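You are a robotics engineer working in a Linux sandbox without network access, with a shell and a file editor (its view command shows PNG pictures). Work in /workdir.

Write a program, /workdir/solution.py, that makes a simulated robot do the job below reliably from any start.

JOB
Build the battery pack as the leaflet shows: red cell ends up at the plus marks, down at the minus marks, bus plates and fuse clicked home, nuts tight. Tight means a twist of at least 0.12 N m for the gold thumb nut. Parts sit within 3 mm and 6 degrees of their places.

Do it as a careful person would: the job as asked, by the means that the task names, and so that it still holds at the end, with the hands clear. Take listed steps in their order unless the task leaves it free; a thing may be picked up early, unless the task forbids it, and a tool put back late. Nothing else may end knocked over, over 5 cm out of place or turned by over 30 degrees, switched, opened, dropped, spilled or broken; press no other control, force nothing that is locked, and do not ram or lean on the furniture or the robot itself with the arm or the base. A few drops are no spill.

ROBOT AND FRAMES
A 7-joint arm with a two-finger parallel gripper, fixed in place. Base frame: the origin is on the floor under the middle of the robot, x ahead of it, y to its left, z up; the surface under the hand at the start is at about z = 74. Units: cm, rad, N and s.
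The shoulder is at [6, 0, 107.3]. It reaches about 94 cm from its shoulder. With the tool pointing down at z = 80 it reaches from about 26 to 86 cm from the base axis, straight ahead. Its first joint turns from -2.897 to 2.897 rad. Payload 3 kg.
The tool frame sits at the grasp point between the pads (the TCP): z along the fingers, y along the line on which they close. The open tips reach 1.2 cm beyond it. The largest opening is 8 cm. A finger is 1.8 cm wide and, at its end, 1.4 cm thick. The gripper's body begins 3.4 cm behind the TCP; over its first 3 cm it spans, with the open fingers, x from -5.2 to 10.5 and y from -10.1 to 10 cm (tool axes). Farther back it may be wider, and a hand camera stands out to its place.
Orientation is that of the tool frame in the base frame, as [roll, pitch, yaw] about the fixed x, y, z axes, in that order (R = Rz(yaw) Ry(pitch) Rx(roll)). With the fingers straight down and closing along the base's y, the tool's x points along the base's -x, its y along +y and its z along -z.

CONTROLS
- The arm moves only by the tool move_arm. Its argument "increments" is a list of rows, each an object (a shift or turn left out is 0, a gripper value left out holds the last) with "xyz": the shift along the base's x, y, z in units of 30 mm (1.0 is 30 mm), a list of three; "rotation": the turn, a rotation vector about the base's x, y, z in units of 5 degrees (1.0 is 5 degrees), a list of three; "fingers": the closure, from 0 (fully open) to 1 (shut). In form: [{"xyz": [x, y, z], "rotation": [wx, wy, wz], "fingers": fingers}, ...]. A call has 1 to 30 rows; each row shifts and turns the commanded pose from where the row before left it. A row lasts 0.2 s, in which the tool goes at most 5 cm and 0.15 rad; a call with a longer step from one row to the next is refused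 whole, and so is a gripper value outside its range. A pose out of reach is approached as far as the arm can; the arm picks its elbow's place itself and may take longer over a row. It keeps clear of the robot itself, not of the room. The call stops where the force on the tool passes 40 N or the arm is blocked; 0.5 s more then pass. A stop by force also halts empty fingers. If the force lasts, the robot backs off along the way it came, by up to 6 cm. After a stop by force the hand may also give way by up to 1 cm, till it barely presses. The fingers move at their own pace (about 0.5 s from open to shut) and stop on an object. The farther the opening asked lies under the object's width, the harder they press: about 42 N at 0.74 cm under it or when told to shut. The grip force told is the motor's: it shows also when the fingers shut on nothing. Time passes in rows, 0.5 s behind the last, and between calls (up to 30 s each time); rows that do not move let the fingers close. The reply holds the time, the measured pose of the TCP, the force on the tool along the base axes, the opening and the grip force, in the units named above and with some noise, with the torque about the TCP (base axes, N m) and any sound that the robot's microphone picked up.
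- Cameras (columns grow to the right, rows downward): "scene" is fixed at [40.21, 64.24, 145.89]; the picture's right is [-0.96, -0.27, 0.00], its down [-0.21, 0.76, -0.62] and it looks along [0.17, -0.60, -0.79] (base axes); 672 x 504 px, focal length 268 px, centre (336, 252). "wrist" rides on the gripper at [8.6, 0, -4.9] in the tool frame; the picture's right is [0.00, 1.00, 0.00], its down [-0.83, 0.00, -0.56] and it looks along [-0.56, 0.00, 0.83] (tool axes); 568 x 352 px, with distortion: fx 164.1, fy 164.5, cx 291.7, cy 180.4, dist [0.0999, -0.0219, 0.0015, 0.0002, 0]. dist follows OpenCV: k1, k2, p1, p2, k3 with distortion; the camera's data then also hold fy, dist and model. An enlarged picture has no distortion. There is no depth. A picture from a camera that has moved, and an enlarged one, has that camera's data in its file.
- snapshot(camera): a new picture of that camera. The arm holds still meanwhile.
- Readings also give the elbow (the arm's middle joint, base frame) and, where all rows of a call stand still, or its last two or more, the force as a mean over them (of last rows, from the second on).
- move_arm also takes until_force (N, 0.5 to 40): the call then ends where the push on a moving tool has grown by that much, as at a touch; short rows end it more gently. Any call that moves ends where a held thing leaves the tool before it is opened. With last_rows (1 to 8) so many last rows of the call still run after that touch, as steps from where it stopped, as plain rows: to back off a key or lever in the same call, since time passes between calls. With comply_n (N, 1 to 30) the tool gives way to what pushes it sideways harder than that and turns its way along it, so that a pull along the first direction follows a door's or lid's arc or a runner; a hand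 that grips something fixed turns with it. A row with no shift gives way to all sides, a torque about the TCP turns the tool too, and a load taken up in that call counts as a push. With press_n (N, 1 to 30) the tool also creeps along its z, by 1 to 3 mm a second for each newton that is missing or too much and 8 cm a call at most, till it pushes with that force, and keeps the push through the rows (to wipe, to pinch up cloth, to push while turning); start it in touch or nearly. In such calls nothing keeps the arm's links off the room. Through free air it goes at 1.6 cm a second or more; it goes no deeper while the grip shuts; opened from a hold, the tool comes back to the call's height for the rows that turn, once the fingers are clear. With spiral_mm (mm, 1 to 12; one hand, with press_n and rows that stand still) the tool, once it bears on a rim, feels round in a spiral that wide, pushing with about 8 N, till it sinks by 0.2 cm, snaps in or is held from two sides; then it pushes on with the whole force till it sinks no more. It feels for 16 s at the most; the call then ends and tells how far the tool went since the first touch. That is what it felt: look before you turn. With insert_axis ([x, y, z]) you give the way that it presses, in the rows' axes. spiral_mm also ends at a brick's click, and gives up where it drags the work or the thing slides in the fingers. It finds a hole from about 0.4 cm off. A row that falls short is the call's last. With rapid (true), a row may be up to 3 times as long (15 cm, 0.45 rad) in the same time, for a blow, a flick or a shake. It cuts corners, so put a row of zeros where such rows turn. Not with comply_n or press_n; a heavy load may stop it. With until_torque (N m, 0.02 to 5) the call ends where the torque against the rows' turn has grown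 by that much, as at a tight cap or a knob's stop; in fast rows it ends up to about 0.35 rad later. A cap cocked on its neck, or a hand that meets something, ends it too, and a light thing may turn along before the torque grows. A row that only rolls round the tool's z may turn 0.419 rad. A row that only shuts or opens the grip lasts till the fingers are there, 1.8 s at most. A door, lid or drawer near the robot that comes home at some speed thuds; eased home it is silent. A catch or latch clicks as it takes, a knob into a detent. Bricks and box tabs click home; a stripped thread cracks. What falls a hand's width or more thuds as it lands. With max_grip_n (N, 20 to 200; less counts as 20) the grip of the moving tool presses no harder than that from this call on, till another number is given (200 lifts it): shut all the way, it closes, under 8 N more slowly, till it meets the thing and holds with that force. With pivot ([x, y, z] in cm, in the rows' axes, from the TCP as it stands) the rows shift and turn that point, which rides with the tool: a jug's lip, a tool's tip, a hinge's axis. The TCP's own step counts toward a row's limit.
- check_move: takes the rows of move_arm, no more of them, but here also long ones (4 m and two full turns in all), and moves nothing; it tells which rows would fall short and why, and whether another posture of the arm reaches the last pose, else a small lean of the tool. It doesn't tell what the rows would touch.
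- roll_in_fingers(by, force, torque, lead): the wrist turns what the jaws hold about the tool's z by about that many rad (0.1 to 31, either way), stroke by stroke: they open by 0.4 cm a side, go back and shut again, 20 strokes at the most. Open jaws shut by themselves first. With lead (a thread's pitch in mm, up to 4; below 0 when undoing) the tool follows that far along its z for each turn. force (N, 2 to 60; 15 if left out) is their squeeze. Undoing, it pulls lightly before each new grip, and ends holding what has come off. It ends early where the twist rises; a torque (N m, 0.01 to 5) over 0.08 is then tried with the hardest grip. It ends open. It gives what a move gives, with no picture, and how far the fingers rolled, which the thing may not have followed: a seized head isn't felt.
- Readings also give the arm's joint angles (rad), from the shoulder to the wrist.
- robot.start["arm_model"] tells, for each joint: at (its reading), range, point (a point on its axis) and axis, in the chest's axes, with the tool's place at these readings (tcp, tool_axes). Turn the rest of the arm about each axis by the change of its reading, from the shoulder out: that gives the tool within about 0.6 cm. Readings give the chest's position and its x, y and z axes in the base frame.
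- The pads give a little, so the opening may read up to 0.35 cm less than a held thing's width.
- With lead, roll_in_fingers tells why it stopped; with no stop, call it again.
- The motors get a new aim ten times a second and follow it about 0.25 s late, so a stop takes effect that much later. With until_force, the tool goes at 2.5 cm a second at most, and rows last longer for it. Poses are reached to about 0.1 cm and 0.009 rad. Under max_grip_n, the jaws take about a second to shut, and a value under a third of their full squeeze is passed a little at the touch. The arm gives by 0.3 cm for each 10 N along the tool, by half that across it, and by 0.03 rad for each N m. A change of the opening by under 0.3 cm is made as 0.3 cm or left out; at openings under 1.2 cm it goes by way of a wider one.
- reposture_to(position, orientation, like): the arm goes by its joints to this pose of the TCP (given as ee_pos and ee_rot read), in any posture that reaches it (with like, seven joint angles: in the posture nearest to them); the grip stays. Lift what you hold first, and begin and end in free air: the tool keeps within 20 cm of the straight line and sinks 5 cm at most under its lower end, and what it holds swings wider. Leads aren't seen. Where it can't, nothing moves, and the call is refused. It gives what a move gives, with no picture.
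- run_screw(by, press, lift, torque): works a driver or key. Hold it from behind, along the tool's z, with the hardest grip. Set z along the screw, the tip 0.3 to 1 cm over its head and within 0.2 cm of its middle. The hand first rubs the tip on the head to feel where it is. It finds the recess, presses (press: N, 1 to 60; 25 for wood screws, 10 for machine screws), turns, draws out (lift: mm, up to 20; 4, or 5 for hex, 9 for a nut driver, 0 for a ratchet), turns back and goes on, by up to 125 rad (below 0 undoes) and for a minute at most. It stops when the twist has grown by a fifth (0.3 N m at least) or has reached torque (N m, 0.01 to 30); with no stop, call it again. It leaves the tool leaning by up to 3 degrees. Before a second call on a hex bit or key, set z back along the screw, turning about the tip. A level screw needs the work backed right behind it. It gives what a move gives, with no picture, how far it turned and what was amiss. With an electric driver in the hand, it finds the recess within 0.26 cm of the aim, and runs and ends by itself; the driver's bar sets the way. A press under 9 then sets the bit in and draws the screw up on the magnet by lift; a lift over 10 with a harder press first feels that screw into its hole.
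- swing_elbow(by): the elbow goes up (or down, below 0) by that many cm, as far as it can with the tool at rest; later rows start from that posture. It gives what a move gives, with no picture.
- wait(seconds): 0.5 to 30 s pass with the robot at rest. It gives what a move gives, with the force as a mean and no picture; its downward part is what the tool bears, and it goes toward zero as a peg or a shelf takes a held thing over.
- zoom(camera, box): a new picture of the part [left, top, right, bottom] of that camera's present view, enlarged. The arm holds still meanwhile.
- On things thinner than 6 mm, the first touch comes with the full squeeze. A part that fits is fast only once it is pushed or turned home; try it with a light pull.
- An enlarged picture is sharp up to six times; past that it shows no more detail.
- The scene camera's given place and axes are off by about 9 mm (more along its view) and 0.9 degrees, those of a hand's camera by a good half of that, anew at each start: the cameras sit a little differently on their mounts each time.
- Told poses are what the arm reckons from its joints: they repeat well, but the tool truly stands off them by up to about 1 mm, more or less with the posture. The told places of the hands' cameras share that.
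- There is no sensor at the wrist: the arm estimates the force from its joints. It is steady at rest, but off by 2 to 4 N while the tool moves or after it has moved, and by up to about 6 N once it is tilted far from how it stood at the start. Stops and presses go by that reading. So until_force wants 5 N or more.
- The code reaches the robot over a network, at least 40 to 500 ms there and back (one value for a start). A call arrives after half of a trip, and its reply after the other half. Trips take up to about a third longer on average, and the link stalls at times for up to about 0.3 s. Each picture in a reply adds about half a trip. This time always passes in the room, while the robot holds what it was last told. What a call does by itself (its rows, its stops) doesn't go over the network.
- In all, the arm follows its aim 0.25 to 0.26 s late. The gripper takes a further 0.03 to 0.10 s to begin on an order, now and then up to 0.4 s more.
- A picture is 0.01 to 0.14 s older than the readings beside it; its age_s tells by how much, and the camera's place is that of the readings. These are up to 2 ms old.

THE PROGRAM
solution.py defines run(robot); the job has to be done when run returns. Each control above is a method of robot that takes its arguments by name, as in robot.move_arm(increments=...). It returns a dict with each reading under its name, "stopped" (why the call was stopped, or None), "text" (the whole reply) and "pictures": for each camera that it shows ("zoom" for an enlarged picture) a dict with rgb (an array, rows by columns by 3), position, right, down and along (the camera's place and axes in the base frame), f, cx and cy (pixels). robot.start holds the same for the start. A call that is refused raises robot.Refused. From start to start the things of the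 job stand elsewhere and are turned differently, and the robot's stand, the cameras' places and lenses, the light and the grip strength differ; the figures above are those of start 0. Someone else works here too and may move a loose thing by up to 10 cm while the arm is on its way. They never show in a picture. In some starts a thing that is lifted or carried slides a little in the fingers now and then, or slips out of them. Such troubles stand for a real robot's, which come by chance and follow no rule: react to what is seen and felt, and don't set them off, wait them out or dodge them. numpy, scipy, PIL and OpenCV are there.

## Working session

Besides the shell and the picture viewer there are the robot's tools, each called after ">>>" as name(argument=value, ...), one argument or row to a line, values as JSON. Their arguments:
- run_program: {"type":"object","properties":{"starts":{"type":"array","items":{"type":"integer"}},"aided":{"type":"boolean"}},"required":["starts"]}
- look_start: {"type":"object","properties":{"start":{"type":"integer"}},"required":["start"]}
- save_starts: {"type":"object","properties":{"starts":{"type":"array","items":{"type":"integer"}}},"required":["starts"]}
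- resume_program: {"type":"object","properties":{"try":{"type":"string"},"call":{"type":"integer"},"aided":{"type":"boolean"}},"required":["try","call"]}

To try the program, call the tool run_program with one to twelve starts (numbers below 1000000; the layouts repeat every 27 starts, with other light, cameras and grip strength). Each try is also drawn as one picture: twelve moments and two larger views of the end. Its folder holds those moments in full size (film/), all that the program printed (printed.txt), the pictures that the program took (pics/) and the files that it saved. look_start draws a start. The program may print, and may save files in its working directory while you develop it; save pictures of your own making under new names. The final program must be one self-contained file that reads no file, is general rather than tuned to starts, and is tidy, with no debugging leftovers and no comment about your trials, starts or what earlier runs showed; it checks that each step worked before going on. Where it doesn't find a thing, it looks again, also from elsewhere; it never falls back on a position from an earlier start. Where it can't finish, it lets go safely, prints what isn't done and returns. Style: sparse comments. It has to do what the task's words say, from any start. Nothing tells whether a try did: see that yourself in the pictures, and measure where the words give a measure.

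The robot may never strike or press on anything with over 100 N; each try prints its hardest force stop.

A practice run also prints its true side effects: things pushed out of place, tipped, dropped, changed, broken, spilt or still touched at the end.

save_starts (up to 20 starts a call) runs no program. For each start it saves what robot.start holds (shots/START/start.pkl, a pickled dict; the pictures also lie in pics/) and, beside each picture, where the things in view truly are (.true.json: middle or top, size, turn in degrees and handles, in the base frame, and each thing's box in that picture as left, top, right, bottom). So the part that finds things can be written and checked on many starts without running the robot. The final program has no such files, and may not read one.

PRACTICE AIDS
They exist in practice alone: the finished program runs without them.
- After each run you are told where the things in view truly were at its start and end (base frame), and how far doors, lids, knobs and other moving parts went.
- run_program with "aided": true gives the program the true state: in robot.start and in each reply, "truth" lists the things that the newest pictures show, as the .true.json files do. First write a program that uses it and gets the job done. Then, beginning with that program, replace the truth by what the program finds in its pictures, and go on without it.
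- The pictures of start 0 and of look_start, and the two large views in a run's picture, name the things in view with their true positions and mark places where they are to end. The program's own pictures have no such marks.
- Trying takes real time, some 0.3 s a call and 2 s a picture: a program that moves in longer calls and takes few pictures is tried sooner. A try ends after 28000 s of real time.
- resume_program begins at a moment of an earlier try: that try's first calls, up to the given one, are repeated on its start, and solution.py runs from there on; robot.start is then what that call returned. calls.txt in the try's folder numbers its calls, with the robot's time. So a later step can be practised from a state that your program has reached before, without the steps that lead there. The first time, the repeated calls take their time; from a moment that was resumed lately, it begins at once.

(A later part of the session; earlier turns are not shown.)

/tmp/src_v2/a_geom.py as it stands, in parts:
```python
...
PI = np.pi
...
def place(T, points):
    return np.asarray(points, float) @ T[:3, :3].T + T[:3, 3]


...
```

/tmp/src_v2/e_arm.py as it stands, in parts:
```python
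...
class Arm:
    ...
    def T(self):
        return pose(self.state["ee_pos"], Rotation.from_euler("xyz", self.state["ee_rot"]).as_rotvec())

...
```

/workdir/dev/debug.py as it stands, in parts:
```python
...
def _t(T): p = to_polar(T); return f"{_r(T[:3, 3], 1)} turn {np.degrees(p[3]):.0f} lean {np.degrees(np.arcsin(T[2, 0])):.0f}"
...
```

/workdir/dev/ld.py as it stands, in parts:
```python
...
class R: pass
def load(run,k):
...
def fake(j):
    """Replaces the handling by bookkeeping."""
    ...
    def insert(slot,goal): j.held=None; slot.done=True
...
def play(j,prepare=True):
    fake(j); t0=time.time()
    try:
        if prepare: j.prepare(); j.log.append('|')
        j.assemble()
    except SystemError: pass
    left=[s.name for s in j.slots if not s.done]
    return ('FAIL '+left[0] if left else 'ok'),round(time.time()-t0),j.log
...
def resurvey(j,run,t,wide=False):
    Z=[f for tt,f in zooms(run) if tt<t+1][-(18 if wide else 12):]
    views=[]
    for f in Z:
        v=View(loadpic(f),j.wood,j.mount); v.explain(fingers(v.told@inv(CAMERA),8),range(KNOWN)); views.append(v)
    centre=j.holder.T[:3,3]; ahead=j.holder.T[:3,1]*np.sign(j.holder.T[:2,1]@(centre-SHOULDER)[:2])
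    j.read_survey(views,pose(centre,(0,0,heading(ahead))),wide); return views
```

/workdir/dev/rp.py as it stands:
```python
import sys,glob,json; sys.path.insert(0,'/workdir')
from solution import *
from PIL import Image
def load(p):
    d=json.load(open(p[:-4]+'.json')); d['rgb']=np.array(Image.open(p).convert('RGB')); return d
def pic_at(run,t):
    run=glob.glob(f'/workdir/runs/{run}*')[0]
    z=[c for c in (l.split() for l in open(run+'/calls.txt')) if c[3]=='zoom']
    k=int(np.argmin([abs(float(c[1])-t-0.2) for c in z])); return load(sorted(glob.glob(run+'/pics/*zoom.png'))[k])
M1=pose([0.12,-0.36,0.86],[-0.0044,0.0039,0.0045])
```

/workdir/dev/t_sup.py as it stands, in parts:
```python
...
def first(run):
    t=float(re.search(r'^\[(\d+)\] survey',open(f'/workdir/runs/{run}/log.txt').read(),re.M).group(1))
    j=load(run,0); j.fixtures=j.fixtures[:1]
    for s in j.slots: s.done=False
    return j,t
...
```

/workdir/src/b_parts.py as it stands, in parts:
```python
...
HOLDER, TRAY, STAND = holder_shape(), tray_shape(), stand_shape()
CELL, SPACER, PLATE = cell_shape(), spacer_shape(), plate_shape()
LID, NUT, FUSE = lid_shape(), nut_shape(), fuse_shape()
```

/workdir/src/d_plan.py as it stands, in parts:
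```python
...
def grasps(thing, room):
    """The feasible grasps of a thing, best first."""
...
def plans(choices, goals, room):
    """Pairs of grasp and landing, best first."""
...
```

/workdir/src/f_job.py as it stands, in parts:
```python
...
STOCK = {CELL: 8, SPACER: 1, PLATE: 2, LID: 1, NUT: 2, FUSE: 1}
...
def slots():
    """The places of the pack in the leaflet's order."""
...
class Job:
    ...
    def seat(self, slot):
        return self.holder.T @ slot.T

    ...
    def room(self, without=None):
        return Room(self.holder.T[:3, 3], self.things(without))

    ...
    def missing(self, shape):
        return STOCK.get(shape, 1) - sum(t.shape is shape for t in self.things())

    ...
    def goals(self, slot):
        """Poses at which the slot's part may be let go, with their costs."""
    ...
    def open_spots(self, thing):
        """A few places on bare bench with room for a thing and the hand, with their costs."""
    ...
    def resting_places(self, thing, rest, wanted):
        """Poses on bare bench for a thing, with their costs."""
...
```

```bash
cd /workdir; cat src/c_vision.py
```

```text
# ---------------------------------------------------------------- vision

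# What the colour of a pixel (column) says for a probe of a model (row).
EVIDENCE = np.full((AROUND + 1, KNOWN + 1), -0.5)
EVIDENCE[:, WOOD] = -1.5
np.fill_diagonal(EVIDENCE, 1.0)
EVIDENCE[[GREY, BLACK], DIM] = EVIDENCE[[ORANGE, GOLD], PALE] = 0.8
EVIDENCE[GREY, [GREEN, RED]] = 0.0
EVIDENCE[AROUND] = -0.2
EVIDENCE[AROUND, WOOD] = 0.4
EVIDENCE[:, KNOWN] = 0.0

RANDOM = np.random.default_rng(0)


def chroma(rgb):
    log = np.log(cv2.GaussianBlur(rgb.astype(np.float32), (0, 0), 0.8) + 8)
    return np.dstack([log[..., 0] - log[..., 1], log[..., 1] - log[..., 2], log.max(2)])


def wood_colour(rgb):
    c = chroma(rgb).reshape(-1, 3)
    warm = (c[:, 0] > 0.03) & (c[:, 0] < 0.35) & (c[:, 1] > 0.17) & (c[:, 1] < 0.65) & (c[:, 2] > 4.6)
    return np.median(c[warm], axis=0) if warm.mean() > 0.1 else None


def classify(rgb, wood):
    a, b, light = np.moveaxis(chroma(rgb) - wood, 2, 0)
    woody = (abs(a) < 0.1) & (abs(b) < 0.12)
    if woody.mean() > 0.1:
        light = light - np.median(light[woody])
    rules = [(b < -0.55, BLUE), ((a < -0.33) & (b > -0.3), GREEN), ((a > 0.25) & (b < 0.1), RED),
             (light < -1.05, BLACK), ((a < -0.15) & (b > -0.02) & (b < 0.25), GREEN),
             ((a > 0.14 + 0.13 * b) & (b >= 0.1), ORANGE), (b > 0.52, GOLD), ((b > 0.14) | (a > 0.13) & (b > 0), PALE),
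             ((b < -0.13) & (light < -0.6), DIM), (rgb[..., 1] > 246, KNOWN), (b < -0.13, GREY)]
    return np.select(*zip(*rules), WOOD).astype(np.uint8)


class View:
    """An undistorted picture; mount is the camera's true pose in its told one."""

    def __init__(self, picture, wood, mount):
        rgb = picture["rgb"]
        axes = np.array([picture[k] for k in ("right", "down", "along")], float).T
        self.told = pose(picture["position"], Rotation.from_matrix(axes).as_rotvec())
        self.f, self.centre = picture["f"], np.array([picture["cx"], picture["cy"]])
        self.size = np.array(rgb.shape[1::-1])
        self.image = cv2.GaussianBlur(np.sqrt(rgb.astype(np.float32) + 4) * 16, (0, 0), 0.8)
        self.remount(mount)
        self.wood = wood_colour(rgb)
        self.label = classify(rgb, wood)
        self.bare = (self.label == WOOD) | (self.label == KNOWN) & (rgb[..., 2] < 235)
        # Seen from straight above, level faces glare and lose their colour.
        u, v = np.meshgrid(*((np.arange(n) - c) / self.f for n, c in zip(self.size, self.centre)))
        rays = np.dstack([u, v, np.ones_like(u)])
        glare = rays @ -self.T[2, :3] > np.cos(0.2) * norm(rays, axis=2)
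        self.label[glare & np.isin(self.label, (WOOD, GREY, DIM))] = KNOWN

    def remount(self, mount):
        self.T = self.told @ mount
        self.eye = self.T[:3, 3]

    def project(self, points):
        q = (points - self.eye) @ self.T[:3, :3]
        return q[..., :2] / np.maximum(q[..., 2:], 0.1) * self.f + self.centre

    def within(self, uv, border=0):
        return ((uv >= border) & (uv < self.size - 1 - border)).all(-1)

    def read(self, layer, points, outside):
        uv = self.project(points)
        inside = self.within(uv)
        u, v = np.moveaxis(np.where(inside[..., None], uv + 0.5, 0).astype(int), -1, 0)
        return np.where(inside, layer[v, u], outside)

    def colours(self, points):
        return self.read(self.label, points, KNOWN)

    def shades(self, uv):
        u, v = np.moveaxis(uv.astype(np.float32), -1, 0)
        return cv2.remap(self.image, u, v, cv2.INTER_LINEAR, borderMode=cv2.BORDER_REPLICATE)

    def scale(self, point):
        return self.f / max((point - self.eye) @ self.T[:3, 2], 1.0)

    def explain(self, thing, also=()):
        """Takes a thing's pixels out of further searches, but for colours that it does not have there."""
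        size = 2 * int(min(0.15 * self.scale(thing.middle), 8) + 1) + 1
        for solid, palette in zip(thing.shape.solids, thing.shape.palettes):
            corners = place(thing.T, solid.corners)
            if ((corners - self.eye) @ self.T[:3, 2]).min() > 1:
                mask = np.zeros_like(self.label)
                cv2.fillConvexPoly(mask, cv2.convexHull(self.project(corners).astype(np.int32)), 1)
                mask = cv2.dilate(mask, np.ones((size, size), np.uint8)) > 0
                mask[mask] = np.isin(self.label[mask], [PALE, GREY, DIM, BLACK, *palette, *also])
                self.label[mask] = KNOWN

    def edge_samples(self, thing, others):
        """The thing's edge samples that this view can see, in the thing's frame."""
        E = thing.shape.outline(place(inv(thing.T), self.eye))
        E = E[self.within(self.project(place(thing.T, E[:, :3])), 4)]
        points = place(thing.T, E[:, :3])
        return E[~hidden(points, self.eye, [thing], -0.045) & ~hidden(points, self.eye, others, 0.03)]

    def normals(self, T, E):
        uv = self.project(place(T, E[:, :3]))
        along = self.project(place(T, E[:, :3] + 0.01 * E[:, 3:])) - uv
        along /= norm(along, axis=1, keepdims=True) + 1e-12
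        return uv, along, np.c_[along[:, 1], -along[:, 0]]

    def match(self, T, E, reach):
        """The picture's edge next to each sample: place, normal, offset, and whether found."""
        uv, along, normal = self.normals(T, E)
        if not len(E):
            return uv, normal, np.zeros(0), np.zeros(0, bool)
        k = np.arange(-reach - 1, reach + 1.01, 0.5)
        across = uv[:, None] + k[:, None] * normal[:, None]
        profile = sum(self.shades(across + side * along[:, None]) for side in (-1.5, 0, 1.5)) / 3
        slope = norm(profile[:, 2:] - profile[:, :-2], axis=2)
        before, here, after, k = slope[:, :-2], slope[:, 1:-1], slope[:, 2:], k[2:-2]
        merit = np.minimum(here, 25) * (here >= after) * (here > before) * np.exp(-(k / reach) ** 2)
        i = np.arange(len(E)), merit.argmax(1)
        offset = k[i[1]] + 0.25 * (before[i] - after[i]) / np.minimum(before[i] - 2 * here[i] + after[i], -1e-6)
        found = (merit[i] > 0) & (here[i] > 3.5)
        return uv + offset[:, None] * normal, normal, offset, found


def joined(things, T):
    """One shape, in the frame T, for upright things that move together."""
    solids, edges, rods = [], [], []
    for thing in things:
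        local = inv(T) @ thing.T
        solids += [Solid(place(local, s.corners)) for s in thing.shape.solids]
        edges += [np.c_[place(local, E[:, :3]), E[:, 3:] @ local[:3, :3].T] for E in thing.shape.edges]
        for x, y, r, z0, z1, n in thing.shape.rods:
            a, b = place(local, [(x, y, z0), (x, y, z1)])
            rods.append((a[0], a[1], r, a[2], b[2], n))
    return Shape("pack", solids, edges, [], rods)


def moved(T, frame, step):
    return frame @ pose(step[:3], step[3:]) @ inv(frame) @ T


def hunt(score, points, frame, spread, rounds=7, count=150):
    """The step, within the spread about the frame's axes, that gives the points their best score."""
    local = place(inv(frame), points)
    best, span = np.zeros((1, 6)), np.array(spread, float)
    for k in range(rounds):
        steps = best[RANDOM.integers(len(best), size=count)] + RANDOM.uniform(-1, 1, (count, 6)) * span * 0.55 ** k
        steps = np.vstack([best, np.clip(steps, -1.3 * span, 1.3 * span)])
        turns = Rotation.from_rotvec(steps[:, 3:]).as_matrix()
        values = score(place(frame, local @ turns.transpose(0, 2, 1) + steps[:, None, :3]), steps)
        best = steps[np.argsort(-values)[:6]]
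    return best[0]


def probes_of(thing):
    """Points of a thing with their colours, and a ring of bench around it."""
    points = np.vstack([place(thing.T, p) for _, p in thing.shape.probes])
    colours = np.concatenate([np.full(len(p), colour) for colour, p in thing.shape.probes])
    corners = thing.corners
    foot = corners[:, 2].min()
    if thing.shape is CELL:
        shown = points[:, 2] > foot + 1.7 if standing(thing) else colours != GREY
        points, colours = points[shown], colours[shown]
    padded = (corners[:, None, :2] + ring(0, 0, 0.4, 8)).reshape(-1, 2)
    rim = level(padded[ConvexHull(padded).vertices], foot)
    rim = np.vstack([rim, rim[:1]])
    run = np.r_[0, np.cumsum(norm(np.diff(rim, axis=0), axis=1))]
    mounted = thing.shape in (HOLDER, FUSE) and standing(thing)
    at = np.linspace(0, run[-1], 0 if mounted else 24, endpoint=False)
    rim = np.column_stack([np.interp(at, run, c) for c in rim.T])
    return np.vstack([points, rim]), np.r_[colours, np.full(len(at), AROUND)]


def colour_search(thing, views, spread):
    points, colours = probes_of(thing)
    frame = pose(thing.middle)
    step = hunt(lambda P, _: sum(EVIDENCE[colours, v.colours(P)].sum(1) for v in views), points, frame, spread)
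    return Thing(thing.shape, moved(thing.T, frame, step))


def edge_search(thing, view, others, frame, spread):
    E = view.edge_samples(thing, others)
    if len(E) == 0:
        return thing
    across = 2 * view.normals(thing.T, E)[2]

    def contrast(points, _):
        uv = view.project(points)
        return np.minimum(norm(view.shades(uv + across) - view.shades(uv - across), axis=2), 25).sum(1)

    step = hunt(contrast, place(thing.T, E[:, :3]), frame, spread, count=500)
    return Thing(thing.shape, moved(thing.T, frame, step))


def colour_merit(thing, views):
    """The evidence for a thing at its pose; 0 where the colours speak against it."""
    points, colours = probes_of(thing)
    says = np.array([EVIDENCE[colours, v.colours(points)] for v in views])
    body = says[:, colours != AROUND]
    hits, fresh = (body > 0).sum(), (body != 0).sum()
    if hits < 0.4 * body.shape[1] or hits < 0.5 * fresh or (body < -1).sum() > 0.25 * fresh:
        return 0.0
    for colour in {RED, ORANGE, BLACK} & set(colours):
        part = says[:, colours == colour]
        if (part > 0).sum() < 0.25 * (part != 0).sum():
            return 0.0
    rim = says[:, colours == AROUND]
    if thing.shape is not CELL and (rim < 0).sum() > 3 * (rim > 0).sum() + 0.3 * rim.size:
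        return 0.0
    return max(says.sum() / np.sqrt(fresh * body.shape[1]), 0.0)


def hidden(points, eye, things, margin):
    result = np.zeros(len(points), bool)
    for thing in things:
        back = inv(thing.T)
        local, local_eye = place(back, points), place(back, eye)
        for solid in thing.shape.solids:
            result |= solid.hides(local, local_eye, margin)
    return result


def colours_agree(thing, view, others):
    """Whether each of a thing's colours shows wherever the other things leave it in view."""
    for colour, points in thing.shape.probes:
        points = place(thing.T, points)
        says = EVIDENCE[colour, view.colours(points[~hidden(points, view.eye, others, 0.05)])]
        if (says != 0).sum() > 2 and (says > 0).sum() < 0.35 * (says != 0).sum():
            return False
    return True


def refine(thing, views, spread, others=(), frame=None, reaches=(6, 4, 3, 2)):
    """Fits a thing's edges to the views. Returns it and the share of its edges that agree."""
    frame = pose(thing.middle) if frame is None else frame
    spread = np.array(spread, float)
    free = spread > 0
    step = np.zeros(6)
    samples = [v.edge_samples(thing, others) for v in views]
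    count = sum(map(len, samples))
    if count < 15:
        return thing, 0.0

    def misfit(x):
        step[free] = x
        T = moved(thing.T, frame, step)
        rows = [((v.project(place(T, E[:, :3])) - uv) * normal).sum(1)[found]
                for v, E, (uv, normal, _, found) in zip(views, samples, matches)]
        return np.concatenate(rows + [0.3 * x / spread[free]] * max(1, count // 40))

    for reach in reaches:
        T = moved(thing.T, frame, step)
        matches = [v.match(T, E, reach) for v, E in zip(views, samples)]
        step[free] = least_squares(misfit, step[free], loss="cauchy", f_scale=0.25 * reach, max_nfev=12).x
    T = moved(thing.T, frame, step)
    matches = [v.match(T, E, 3) for v, E in zip(views, samples)]
    if thing.shape.fold == 0:
        T = T @ spin(z=-rotvec(inv(thing.T) @ T)[2])
    return Thing(thing.shape, T), sum((found & (abs(offset) < 1.6)).sum() for _, _, offset, found in matches) / count


def retried(fit, enough, frame, jitter, refit):
    """A fit (thing, support), bettered from guesses round it for as long as it is poor."""
    for _ in range(8):
        if fit[1] < enough:
            guess = Thing(fit[0].shape, moved(fit[0].T, frame, RANDOM.uniform(-1, 1, 6) * jitter))
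            fit = max(fit, refit(guess), key=support_of)
    return fit


def support_of(fit):
    return fit[1]


def floor_under(spot, things):
    """How much the base plate of the tray or the jig raises the bench at a spot."""
    for thing in things:
        if thing.shape in (TRAY, JIG) and (abs(place(inv(thing.T), spot))[:2] < thing.shape.corners.max(0)[:2]).all():
            return 0.4
    return 0.0


def candidates(shape, views, grid, most, known=(), shut=None):
    """Poses on the bench that the colours suggest for a shape, each with the views that show it."""
    spacing = norm(grid[0, 1] - grid[0, 0])
    found = []
    for rest in shape.rests + [shift(z=STAND_Z)] * (shape is FUSE):
        points, colours = probes_of(Thing(shape, rest))
        points = points[colours == shape.colours[0]]
        upright = shape.fold == 0 and abs(rest[2, 2]) > 0.5
        votes = 0
        for z in np.percentile(points[:, 2], (15, 50, 85)):
            seen = np.array([v.colours(grid + z * UP) for v in views])
            hits = (EVIDENCE[shape.colours[0], seen] > 0).sum(0) - upright * (seen == WOOD).sum(0)
            votes = votes + np.maximum(hits, 0) / np.maximum((seen != KNOWN).sum(0), 1) / 3
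        if shut is not None:
            votes[shut] = 0
        widths = 0.35 * np.ptp(points[:, :2], axis=0).min(), 1.5 * shape.radius
        votes = np.subtract(*(cv2.GaussianBlur(votes, (0, 0), w / spacing) for w in widths))
        for _ in range(most):
            peak = np.unravel_index(votes.argmax(), votes.shape)
            if votes[peak] < 0.1:
                break
            spot = grid[peak]
            votes[norm(grid - spot, axis=2) < (1.6 if upright else 0.8 * shape.radius + 0.4)] = 0
            near = [v for v in views if v.within(v.project(spot + 2 * UP), -0.5 * shape.radius * v.scale(spot))]
            turns = 1 if upright else 4 // (shape.fold if shape.fold and rest[2, 2] > 0.5 else 1)
            slack = 0.8 if upright else 0.4 + 0.35 * shape.radius
            for k in range(turns if near else 0):
                start = Thing(shape, pose(spot + floor_under(spot, known) * UP, (0, 0, k * PI / 2)) @ rest)
                found.append((colour_search(start, near, (slack, slack, 0, 0, 0, 0 if upright else PI / 4)), near))
    return found


def fit_resting(thing, views, others):
    """Fits a thing as lying flat or, where several views clearly say so, as propped on something."""
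    flat = refine(thing, views, resting_spread(thing), others)
    if len(views) < 2 or flat[1] > 0.93:
        return flat
    propped = max((refine(guess, views, resting_spread(thing, True), others, reaches=reaches)
                   for guess, reaches in ((flat[0], (6, 4, 3, 2)), (thing, (12, 9, 6, 4, 3, 2)))), key=support_of)
    return propped if propped[1] > flat[1] + 0.08 else flat


def clashes(thing, others):
    """Whether a thing would lie within another."""
    return any(norm(t.middle - thing.middle) < 1.2 and t.shape is thing.shape
               or any(s.contains(place(inv(t.T), thing.middle)) for s in t.shape.solids) for t in others)


def detect(counts, views, grids, known):
    """Up to the given number of each shape on the grids (points, mask), best first; their pixels are then explained."""
    things, pool = [], []

    def lacking(shape):
        return counts[shape] - sum(t.shape is shape for t in things)

    # A poor fit is taken only when fresh searches have brought no good one.
    for least in (0.7, 0.7, 0.55, 0.4):
        for shape, (grid, shut) in product(filter(lacking, counts), grids):
            others = known + things
            for thing, near in candidates(shape, views, grid, 2 * lacking(shape) + 4, others, shut):
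                if colour_merit(thing, near) > 0 and not clashes(thing, others):
                    pool.append((*fit_resting(thing, near, others), near))
        while True:
            pool = [(thing, support, near) for thing, support, near in pool
                    if lacking(thing.shape) and all(norm(t.middle - thing.middle) > 1.5 for t in things)]
            merits = [colour_merit(thing, near) * support ** 2 * (support > least) for thing, support, near in pool]
            if max(merits, default=0) < 0.04:
                break
            thing, _, near = pool.pop(int(np.argmax(merits)))
            things.append(thing)
            for v in near:
                v.explain(thing)
    return things


def backdrop(views, grid, behind):
    """Where on the grid, within the part behind the work, something large and pale (the leaflet) stands."""
    spacing = norm(grid[0, 1] - grid[0, 0])
    seen = np.array([v.colours(grid) for v in views])
    unseen = (seen == KNOWN).all(0)
    covered = cv2.medianBlur(np.uint8(behind & ~unseen & ~(seen == WOOD).any(0)), 7)
    disc = cv2.getStructuringElement(cv2.MORPH_ELLIPSE, (2 * int(1.7 / spacing) + 1,) * 2)
    count, labels = cv2.connectedComponents(cv2.morphologyEx(covered, cv2.MORPH_OPEN, disc))
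    unseen[:, -3:] = True
    beyond = cv2.dilate(np.uint8(unseen), disc) > 0
    blobs = [labels == k for k in range(1, count)]
    return [b for b in blobs if (b & beyond).any() and (seen[:, b] == GREY).any(0).sum() * spacing ** 2 > 25]


def standing(thing):
    return abs(thing.T[2, 2]) > 0.8


def resting_spread(thing, propped=False):
    """How far a thing at rest may be off its assumed pose."""
    round_ = thing.shape.fold == 0 and standing(thing)
    return 1, 1, 0.15 * propped, 0.05 * propped, 0.05 * propped, 0 if round_ else 0.3


def bench_grid(frame, xs, ys, spacing):
    x, y = np.meshgrid(np.arange(*xs, spacing), np.arange(*ys, spacing))
    return place(frame, np.dstack([x, y, 0 * x]))


def find_holder(view, bench):
    grid = bench_grid(shift(*view.eye[:2], bench), (-60, 60), (-60, 60), 0.5)
    rough = [thing for thing, _ in candidates(HOLDER, [view], grid, 6) if colour_merit(thing, [view]) > 0]
    fits = [refine(thing, [view], (1, 1, 1, 0, 0, 0.3)) for thing in rough]
    holder, support = max(fits, key=support_of, default=(None, 0))
    if support < 0.7:
        return None
    holder.T[2, 3] = bench
    return holder


def plus_columns(holder, views):
    """For each column of the holder, the share of its marks that shows red."""
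    shares = []
    for x in COLUMNS:
        seen = []
        for v, y in product(views, (-2.69, 2.69)):
            if place(inv(holder.T), v.eye)[1] / y > 2:
                seen.append(v.colours(place(holder.T, np.insert(lattice(0.7, 0.7, 7, 7) + (x, 2.8), 1, y, axis=1))))
        shares.append(np.mean(np.array(seen) == RED) if seen else 0.0)
    return np.array(shares)


def calibrate(holder, views):
    """The camera's mount and the poses of holder and jig, from views all round them."""
    matched = []
    for v in views:
        rough = colour_search(holder, [v], (2, 2, 1, 0, 0, 0.15))
        fitted, support = refine(rough, [v], (1, 1, 1, 0.01, 0.01, 0.1), reaches=(9, 7, 5, 4, 3, 2))
        if support > 0.45:
            E = v.edge_samples(fitted, [])
            matched.append((v, 0, E, v.match(fitted.T, E, 2)))
    views = [m[0] for m in matched]
    if len(views) < 3:
        return None

    def unpack(x):
        mount = pose(x[:3], x[3:6])
        for v in views:
            v.remount(mount)
        return [Thing(shape, holder.T @ pose((*p[:2], 0), (0, 0, p[2])))
                for shape, p in ((HOLDER, x[6:9]), (JIG, x[6:9] + x[9:]))], mount

    def misfit(x):
        things, _ = unpack(x)
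        rows = [((v.project(place(things[k].T, E[:, :3])) - uv) * normal).sum(1)[found]
                for v, k, E, (uv, normal, _, found) in matched]
        return np.concatenate(rows + [x[9:], 50 * x[3:6]])

    x = np.zeros(12)
    for scale, reach in ((10, 4), (1, 4), (0.6, 3), (0.4, 2), (0.4, 2)):
        x = least_squares(misfit, x, loss="cauchy", f_scale=scale, x_scale="jac", max_nfev=25).x
        things, mount = unpack(x)
        matched = []
        for v, k in product(views, (0, 1)):
            E = v.edge_samples(things[k], things[:k])
            matched.append((v, k, E, v.match(things[k].T, E, reach)))
    if np.median(abs(misfit(x))) > 0.6:
        return None
    return mount, *things
```

```bash
cd /workdir/dev; cat > t_play.py <<'E'
import sys; sys.path.insert(0,'/workdir/dev')
from ld import *
print=S._b.print
S.print=lambda *a:S._b.print('   !',*a)
for run in sys.argv[1:]:
    j=load(run,0)
    for s in j.slots: s.done=False
    r=play(j); print(run,*r,flush=True)
E
(python3 t_play.py 031_start21 031_start24 031_start26 029_start18 020_start27 020_start28 020_start31 020_start32 > /tmp/p1.txt 2>&1 &
python3 t_play.py 020_start34 020_start36 020_start37 020_start38 022_start39 018_start40 022_start57 022_start65 017_start29 017_start30 > /tmp/p2.txt 2>&1; wait); cat /tmp/p1.txt /tmp/p2.txt | cut -c1-400
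```

```text
031_start21 ok 15 ['|', 'fuse[23, 18]z0 0.4/5.3 L-0>[22, -9]z0']
   ! fuse: no way to take hold of a fuse
031_start24 FAIL fuse 16 ['|']
031_start26 ok 18 ['fuse[12, 13]z0 4.8/9.5 L10>[-1, -15]z0', 'nut[11, 20]z1 1.5/4.8 L20>[9, -19]z1', '|']
029_start18 ok 14 ['|']
020_start27 ok 17 ['|', 'fuse[7, 9]z0 1.3/6.0 L-10>[32, -3]z0']
   ! spacer: no way to take hold of a spacer
020_start28 FAIL spacer 17 ['nut[8, 6]z1 1.4/3.0 L-20>[22, -9]z1', '|']
020_start31 ok 13 ['|', 'fuse[28, 6]z0 0.4/4.2 L-0>[29, -6]z0']
020_start32 ok 15 ['|', 'fuse[11, 18]z0 0.6/5.8 L-0>[35, 4]z0']
020_start34 ok 17 ['|', 'fuse[8, 13]z0 0.3/6.0 L-0>[19, -3]z0']
020_start36 ok 18 ['fuse[24, 16]z0 6.2/13.7 L52>[-19, -15]z0', '|']
020_start37 ok 16 ['fuse[21, 12]z0 19.2/24.3 L-0>[-9, -15]z0', '|']
020_start38 ok 18 ['fuse[18, 17]z0 20.1/24.2 L10>[29, -6]z0', '|']
022_start39 ok 17 ['nut[6, -7]z1 0.9/2.2 L-0>[-3, -15]z1', '|']
018_start40 ok 14 ['|', 'fuse[13, 13]z0 0.5/4.8 L-0>[0, -15]z0']
022_start57 ok 15 ['|', 'fuse[13, 13]z0 0.5/4.6 L-0>[28, -6]z0']
022_start65 ok 14 ['|']
017_start29 ok 14 ['|']
017_start30 ok 14 ['|', 'fuse[13, 13]z0 0.5/4.7 L-0>[25, -6]z0']
```

```bash
cd /workdir/dev; cat > t_x.py <<'E'
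import sys; sys.path.insert(0,'/workdir/dev')
from ld import *
print=S._b.print
S.print=lambda *a:S._b.print('   !',*a)
for run,k,shape in (('020_start28',8,SPACER),('031_start24',14,FUSE)):
    j=load(run,k); fake(j)
    j.arm.state['ee_pos']=list(j.holder.T[:3,3]+(-10,0,25)); j.arm.state['ee_rot']=[PI,0,PI]
    loc=lambda T: place(inv(j.holder.T),T[:3,3])[:2].round(1).tolist()
    print(run,j.holder.T[:3,3].round(1),[(t.shape.name,loc(t.T)) for t in j.loose+j.fixtures], len(j.spots))
    th=[t for t in j.loose if t.shape is shape][0]; room=j.room(th)
    print(th.T.round(2))
    G=grasps(th,room)
    for g in G[:10]: print('  ',round(g.cost,1),g.rank,S._t(g.T),inv(g.held)[:3,3].round(1))
    print('spots',[(round(c,1),place(inv(j.holder.T),s).round(1).tolist()) for c,s in j.open_spots(th)])
    print('plans',[(round(c,1),g.rank) for c,g,T,goal in plans(G,j.goals(j.slots[k]),room)])
    print('aside',[(round(c,1),g.rank) for c,g,T,goal in plans(G,j.resting_places(th,shape.rests[0],j.seat(j.slots[k])),room)])
E
python3 t_x.py; grep -E "slot (8|14)" -A12 ../runs/020_start28/log.txt | head -20 | cut -c1-200
```

```text
020_start28 [56.1  7.  74. ] [('lid', [25.9, 10.9]), ('bus plate', [-2.4, 8.8]), ('bus plate', [-9.6, 15.8]), ('fuse', [8.5, 9.6]), ('spacer', [15.4, 31.0]), ('nut', [13.0, 6.4]), ('nut', [7.6, 5.4]), ('jig', [0.1, -0.1]), ('leaflet', [6.9, -56.1]), ('tray', [-19.0, 4.6]), ('fuse stand', [17.7, 13.6])] 174
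[[-0.88 -0.48  0.   87.05]
 [ 0.48 -0.88  0.   -8.29]
 [ 0.    0.    1.   74.  ]
 [ 0.    0.    0.    1.  ]]
spots [(np.float64(3.8), [22.0, -9.2, 0.0]), (np.float64(4.5), [34.6, -6.1, 0.0]), (np.float64(4.7), [-12.7, -15.5, 0.0]), (np.float64(7.0), [-34.7, 16.1, 0.0])]
plans []
aside []
031_start24 [38.2 48.1 74. ] [('fuse', [24.2, 17.1]), ('jig', [-0.0, -0.0]), ('tray', [-19.2, 4.3]), ('fuse stand', [17.3, 13.9]), ('leaflet', [8.1, -60.9])] 6
[[-0.39 -0.    0.92 67.28]
 [ 0.92 -0.    0.39 42.53]
 [ 0.    1.    0.   74.47]
 [ 0.    0.    0.    1.  ]]
   0.7 0 [68.5, 43.1, 75.5] turn -12 lean -10 [0.  1.  1.4]
   0.8 0 [68.5, 43.1, 75.3] turn -12 lean -0 [0.  0.9 1.4]
   0.9 0 [68.5, 43.1, 75.5] turn 168 lean 10 [0.  1.  1.4]
   1.0 0 [68.5, 43.1, 75.3] turn 168 lean -0 [0.  0.9 1.4]
   1.1 0 [68.5, 43.1, 75.6] turn -12 lean -20 [0.  1.1 1.3]
   1.3 0 [68.5, 43.1, 75.6] turn 168 lean 20 [0.  1.1 1.4]
   1.5 0 [68.8, 43.2, 75.5] turn -12 lean -10 [0.  1.  1.7]
   1.6 0 [68.5, 43.1, 75.7] turn -12 lean -10 [0.  1.2 1.4]
   1.7 0 [68.8, 43.2, 75.5] turn 168 lean 10 [0.  1.  1.7]
   1.7 0 [68.8, 43.2, 75.3] turn -12 lean -0 [0.  0.9 1.7]
spots [(np.float64(6.9), [-31.7, 12.6, 0.0])]
plans []
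aside [(np.float64(27.3), 2), (np.float64(27.4), 2), (np.float64(27.5), 2), (np.float64(27.6), 2), (np.float64(28.0), 2), (np.float64(28.6), 2), (np.float64(28.9), 2), (np.float64(29.5), 2), (np.float64(36.7), 2), (np.float64(36.9), 2), (np.float64(39.7), 2), (np.float64(40.3), 2), (np.float64(46.4), 2), (np.float64(46.4), 2), (np.float64(46.9), 2), (np.float64(46.9), 2)]
[450] slot 8 spacer [0.3, 0.0, -0.1, 2.4, 0.0, 0.7, 0.1] t 450.5
!!! spacer: no way to take hold of a spacer
[494] survey d042 holder [56.06, 7.02, 74.0] yaw -89.9 tilt 0.0 mount [-0.24, 0.09, -0.3] ['jig', 'tray', 'fuse stand', 'leaflet'] ['lid[67.0, -18.8, 75.7]t0', 'bus plate[64.8, 9.5, 74.6]t0', 'bus pla
[513] relook d043 spacer [40.29, -3.54, 74.0] yaw 18.8 tilt 0.0 d [0.05, 0.03, 0.0] sup 1.00 col 0.98
[513] plan cost 0.7/1.6 w 5.27 open 6.6 [40.3, -3.5, 75.6] turn 25 lean 10 -> [56.1, 7.0, 82.2] turn 82 lean 10
[518] near d044 spacer [40.31, -3.52, 74.0] yaw 18.8 tilt 0.0 d [0.03, 0.01, 0.0] sup 0.98 col 1.00
[524] held d045 d [0.0, -0.03, 0.0] [-0.2, 0.5, -0.2] sup 1.00
[530] held d046 d [0.04, 0.06, -0.09] [0.0, -0.3, -0.2] sup 0.98
   [538] z 82.13 w 5.18 F [0.8, -0.3, -1.0] ['touch']
[538] in 0.09
[548] pack d [0.03, -0.01, 0.0] -0.03 sup 0.90
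[548] part d047 [0.02, 0.02, 0.05] sup 0.97 tilt 0.1 True
[548] slot 9 bus plate 1 [0.3, 0.1, -0.1, 2.4, 0.0, 0.7, 0.1] t 547.7
--
[1166] slot 14 fuse [0.5, 0.0, -0.3, 2.4, 0.0, 0.7, 0.1] t 1166.3
[1172] relook d077 fuse [65.73, -1.4, 74.44] yaw 8.2 tilt 90.0 d [0.05, 0.04, 0.0] sup 0.86 col 1.16
[1172] plan cost 2.0/4.8 w 2.86 open 4.2 [67.4, -1.2, 75.6] turn 9 lean 30 -> [57.1, 7.9, 87.0] turn 170 lean -60
[1178] near d078 fuse [65.79, -1.38, 74.44] yaw 8.6 tilt 90.0 d [0.06, 0.02, 0.0] sup 0.66 col 1.00
[1184] held d079 d [-0.06, -0.0, -0.04] [0.3, -0.0, -0.5] sup 0.86
[1193] held d080 d [0.02, 0.09, 0.01] [-0.0, -0.0, 0.0] sup 0.75
```

```bash
cd /workdir/dev; cat > t_x.py <<'E'
import sys; sys.path.insert(0,'/workdir/dev')
from t_sup import *
for run in sys.argv[1:]:
    j,t=first(run); resurvey(j,run,t)
    print(run,len(j.spots),{s.name:j.missing(s) for s in (*STOCK,TRAY,STAND) if j.missing(s)},play(j),flush=True)
E
(python3 t_x.py 031_start24 020_start28 031_start21 031_start26 029_start18 > /tmp/p1.txt 2>&1 &
python3 t_sup.py 018 022_start39 022_start64 > /tmp/p2.txt 2>&1; wait); cat /tmp/p1.txt /tmp/p2.txt | cut -c1-400
```

```text
031_start24 194 {} ('ok', 15, ['|', 'fuse[24, 17]z0 0.7/4.7 L-10>[22, -9]z0'])
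020_start28 197 {} ('ok', 19, ['nut[8, 6]z1 1.4/2.9 L-20>[25, -9]z1', '|'])
031_start21 204 {} ('ok', 16, ['|', 'fuse[23, 18]z0 0.6/4.9 L-10>[19, -13]z0'])
031_start26 187 {} ('ok', 19, ['fuse[12, 13]z0 4.8/9.1 L10>[-1, -15]z0', 'nut[11, 20]z1 1.3/4.3 L-20>[-22, -19]z1', '|'])
029_start18 186 {} ('ok', 17, ['|'])
018_start11 23s miss {} far [] low [] false [(np.float64(0.64), 'cell'), (np.float64(0.55), 'fuse stand'), (np.float64(0.55), 'cell')]
018_start12 24s miss {} far [] low [] false [(np.float64(0.62), 'fuse stand'), (np.float64(0.62), 'cell'), (np.float64(0.61), 'cell')]
018_start33 24s miss {} far [] low [] false [(np.float64(0.64), 'fuse stand'), (np.float64(0.61), 'fuse stand'), (np.float64(0.6), 'fuse stand')]
018_start35 25s miss {} far [] low [] false [(np.float64(0.62), 'tray'), (np.float64(0.57), 'tray'), (np.float64(0.54), 'fuse stand')]
018_start40 27s miss {} far [] low [] false [(np.float64(0.66), 'cell'), (np.float64(0.66), 'cell'), (np.float64(0.65), 'cell')]
018_start7 24s miss {} far [] low [] false [(np.float64(0.67), 'tray'), (np.float64(0.62), 'cell'), (np.float64(0.61), 'cell')]
022_start39 27s miss {} far [] low [] false [(np.float64(0.68), 'tray'), (np.float64(0.62), 'tray'), (np.float64(0.62), 'cell')]
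022_start64 28s miss {} far [] low [] false [(np.float64(0.66), 'tray'), (np.float64(0.65), 'tray'), (np.float64(0.6), 'cell')]
```

>>> run_program(
  starts=[26,53,48,51],
)

```text
start 26: the program ran to its end; ended at 1911 s after 1181 calls; force stops 8, the hardest at 43 N; side effects: none; picture: runs/032_start26/film.png
truly, at the start (base frame, cm): lithium cell middle [21.6, 56.4, 77.5], turned -170.0 degrees; lithium cell middle [29.3, 63.0, 77.5], turned -123.0 degrees; lithium cell middle [24.6, 72.0, 77.9], turned 135.0 degrees; lithium cell middle [24.6, 65.2, 77.9], turned 135.0 degrees; lithium cell middle [22.7, 83.9, 77.5], turned -90.0 degrees; lithium cell middle [31.4, 72.0, 77.9], turned 135.0 degrees; lithium cell middle [28.0, 75.4, 77.9], turned 135.0 degrees; lithium cell middle [34.8, 75.4, 77.9], turned 135.0 degrees; grey cell spacer middle [46.7, 36.9, 75.0], turned 172.0 degrees; blue pack lid middle [65.8, 43.7, 75.7], turned -136.0 degrees; copper bus plate middle [46.2, 71.0, 74.6], turned -62.0 degrees; copper bus plate middle [39.8, 67.9, 74.6], turned -58.0 degrees; gold thumb nut middle [49.3, 48.2, 74.6], turned -157.0 degrees; gold thumb nut middle [60.7, 61.6, 74.6], turned -166.0 degrees; orange fuse middle [55.7, 54.9, 74.4], turned -27.0 degrees; cell holder middle [38.2, 55.2, 79.4], turned -45.0 degrees
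truly, at the end (base frame, cm): lithium cell middle [35.1, 56.6, 78.6], turned 146.0 degrees; lithium cell middle [38.6, 53.0, 78.9], turned -122.0 degrees; lithium cell middle [40.4, 51.3, 79.1], turned 167.0 degrees; lithium cell middle [36.8, 54.8, 78.8], turned 164.0 degrees; grey cell spacer middle [38.5, 54.9, 82.0], turned -45.0 degrees; blue pack lid middle [38.4, 55.0, 83.9], turned -45.0 degrees; gold thumb nut middle [34.0, 59.4, 84.2], turned 126.0 degrees; gold thumb nut middle [42.8, 50.7, 85.0], turned -95.0 degrees; orange fuse middle [37.6, 55.8, 85.7], turned 135.0 degrees; cell holder middle [38.6, 54.8, 79.9], turned -45.0 degrees; battery pack leaflet middle [64.8, 76.4, 87.3], turned -42.0 degrees
[672] bus plate 2: the bus plate is no longer where it was seen
[1282] fuse: no fuse in sight
[1386] fuse: no fuse in sight
[1553] fuse: it does not go home
[1611] fuse: it does not go home
[1669] fuse: it does not go home
[1728] fuse: it does not go home
[1786] fuse: it does not go home
[1850] fuse: it does not go home
[1909] fuse: it does not go home
[1911] Not done: fuse

start 53: the program ran to its end; ended at 1405 s after 693 calls; force stops 0; side effects: none; picture: runs/032_start53/film.png
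truly, at the start (base frame, cm): lithium cell middle [21.6, 56.4, 77.5], turned -170.0 degrees; lithium cell middle [29.3, 63.0, 77.5], turned -123.0 degrees; lithium cell middle [24.6, 72.0, 77.9], turned 135.0 degrees; lithium cell middle [24.6, 65.2, 77.9], turned 135.0 degrees; lithium cell middle [22.7, 83.9, 77.5], turned -90.0 degrees; lithium cell middle [31.4, 72.0, 77.9], turned 135.0 degrees; lithium cell middle [28.0, 75.4, 77.9], turned 135.0 degrees; lithium cell middle [34.8, 75.4, 77.9], turned 135.0 degrees; grey cell spacer middle [46.7, 36.9, 75.0], turned 172.0 degrees; blue pack lid middle [65.8, 43.7, 75.7], turned -136.0 degrees; copper bus plate middle [46.2, 71.0, 74.6], turned -62.0 degrees; copper bus plate middle [39.8, 67.9, 74.6], turned -58.0 degrees; gold thumb nut middle [49.3, 48.2, 74.6], turned -157.0 degrees; gold thumb nut middle [60.7, 61.6, 74.6], turned -166.0 degrees; orange fuse middle [55.7, 54.9, 74.4], turned -27.0 degrees; cell holder middle [38.2, 55.2, 79.4], turned -45.0 degrees
truly, at the end (base frame, cm): lithium cell middle [34.7, 56.9, 78.4], turned 147.0 degrees; lithium cell middle [38.2, 53.4, 78.4], turned -123.0 degrees; lithium cell middle [39.9, 51.5, 78.4], turned 165.0 degrees; lithium cell middle [36.4, 55.1, 78.4], turned 157.0 degrees; grey cell spacer middle [38.2, 55.1, 81.6], turned -46.0 degrees; blue pack lid middle [38.1, 55.1, 83.5], turned -46.0 degrees; gold thumb nut middle [33.9, 59.6, 84.1], turned 147.0 degrees; gold thumb nut middle [42.5, 50.7, 84.1], turned -103.0 degrees; orange fuse middle [37.4, 55.9, 85.3], turned 134.0 degrees; cell holder middle [38.2, 55.1, 79.4], turned -46.0 degrees; battery pack leaflet middle [64.8, 76.4, 87.3], turned -42.0 degrees
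[156] the fuse has turned too far in the fingers
[1404] The pack is built.

start 48: the program ran to its end; ended at 1212 s after 583 calls; force stops 0; side effects: none; picture: runs/032_start48/film.png
truly, at the start (base frame, cm): lithium cell middle [17.7, 65.1, 77.9], turned 135.0 degrees; lithium cell middle [27.2, 61.7, 77.5], turned -112.0 degrees; lithium cell middle [21.1, 68.4, 77.9], turned 135.0 degrees; lithium cell middle [21.1, 61.7, 77.9], turned 135.0 degrees; lithium cell middle [27.9, 75.2, 77.9], turned 135.0 degrees; lithium cell middle [27.9, 68.4, 77.9], turned 135.0 degrees; lithium cell middle [24.5, 71.8, 77.9], turned 135.0 degrees; lithium cell middle [31.3, 71.8, 77.9], turned 135.0 degrees; grey cell spacer middle [20.8, 46.5, 75.0], turned -34.0 degrees; blue pack lid middle [52.9, 37.0, 75.7], turned 125.0 degrees; copper bus plate middle [37.5, 69.6, 74.6], turned -2.0 degrees; copper bus plate middle [40.4, 59.9, 74.6], turned 54.0 degrees; gold thumb nut middle [49.2, 49.3, 74.6], turned -52.0 degrees; gold thumb nut middle [53.1, 52.7, 74.6], turned -174.0 degrees; orange fuse middle [63.7, 48.1, 74.4], turned -50.0 degrees
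truly, at the end (base frame, cm): lithium cell middle [34.6, 49.8, 78.4], turned 90.0 degrees; lithium cell middle [31.1, 53.3, 78.4], turned 15.0 degrees; lithium cell middle [36.4, 48.0, 78.4], turned 149.0 degrees; lithium cell middle [32.9, 51.5, 78.4], turned 117.0 degrees; grey cell spacer middle [34.7, 51.5, 81.6], turned -46.0 degrees; blue pack lid middle [34.6, 51.5, 83.5], turned -45.0 degrees; gold thumb nut middle [30.3, 55.9, 84.1], turned -35.0 degrees; gold thumb nut middle [39.0, 47.2, 84.1], turned 145.0 degrees; orange fuse middle [33.9, 52.3, 85.3], turned -45.0 degrees; cell holder middle [34.6, 51.6, 79.4], turned -45.0 degrees; battery pack leaflet middle [64.4, 66.9, 87.3], turned -45.0 degrees
[1212] The pack is built.

start 51: the program ran to its end; ended at 1288 s after 629 calls; force stops 0; side effects: none; picture: runs/032_start51/film.png
truly, at the start (base frame, cm): lithium cell middle [18.4, 50.2, 77.5], turned -123.0 degrees; lithium cell middle [30.7, 44.3, 77.5], turned 86.0 degrees; lithium cell middle [24.6, 64.9, 77.9], turned 135.0 degrees; lithium cell middle [24.6, 58.1, 77.9], turned 135.0 degrees; lithium cell middle [20.0, 74.3, 77.5], turned -8.0 degrees; lithium cell middle [31.4, 64.9, 77.9], turned 135.0 degrees; lithium cell middle [28.0, 68.3, 77.9], turned 135.0 degrees; lithium cell middle [34.8, 68.3, 77.9], turned 135.0 degrees; grey cell spacer middle [30.6, 30.7, 75.0], turned 105.0 degrees; blue pack lid middle [58.0, 37.4, 75.7], turned -46.0 degrees; copper bus plate middle [38.1, 61.1, 74.6], turned -172.0 degrees; copper bus plate middle [43.9, 56.3, 74.6], turned -36.0 degrees; gold thumb nut middle [52.4, 51.3, 74.6], turned -61.0 degrees; gold thumb nut middle [53.8, 59.8, 74.6], turned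 -75.0 degrees; orange fuse middle [67.7, 42.8, 74.4], turned 113.0 degrees; cell holder middle [38.2, 48.1, 79.4], turned -45.0 degrees
truly, at the end (base frame, cm): lithium cell middle [38.2, 46.3, 78.4], turned -55.0 degrees; lithium cell middle [34.6, 49.8, 78.4], turned 103.0 degrees; lithium cell middle [40.0, 44.5, 78.4], turned 151.0 degrees; lithium cell middle [36.4, 48.0, 78.4], turned 135.0 degrees; grey cell spacer middle [38.2, 48.0, 81.6], turned 135.0 degrees; blue pack lid middle [38.2, 48.0, 83.5], turned -45.0 degrees; gold thumb nut middle [33.8, 52.4, 84.1], turned -81.0 degrees; gold thumb nut middle [42.6, 43.6, 84.1], turned -92.0 degrees; orange fuse middle [37.5, 48.7, 85.3], turned -45.0 degrees; cell holder middle [38.2, 48.0, 79.4], turned -45.0 degrees; battery pack leaflet middle [65.3, 67.8, 87.3], turned -47.0 degrees
[505] spacer: the spacer is no longer where it was seen
[1287] The pack is built.
```

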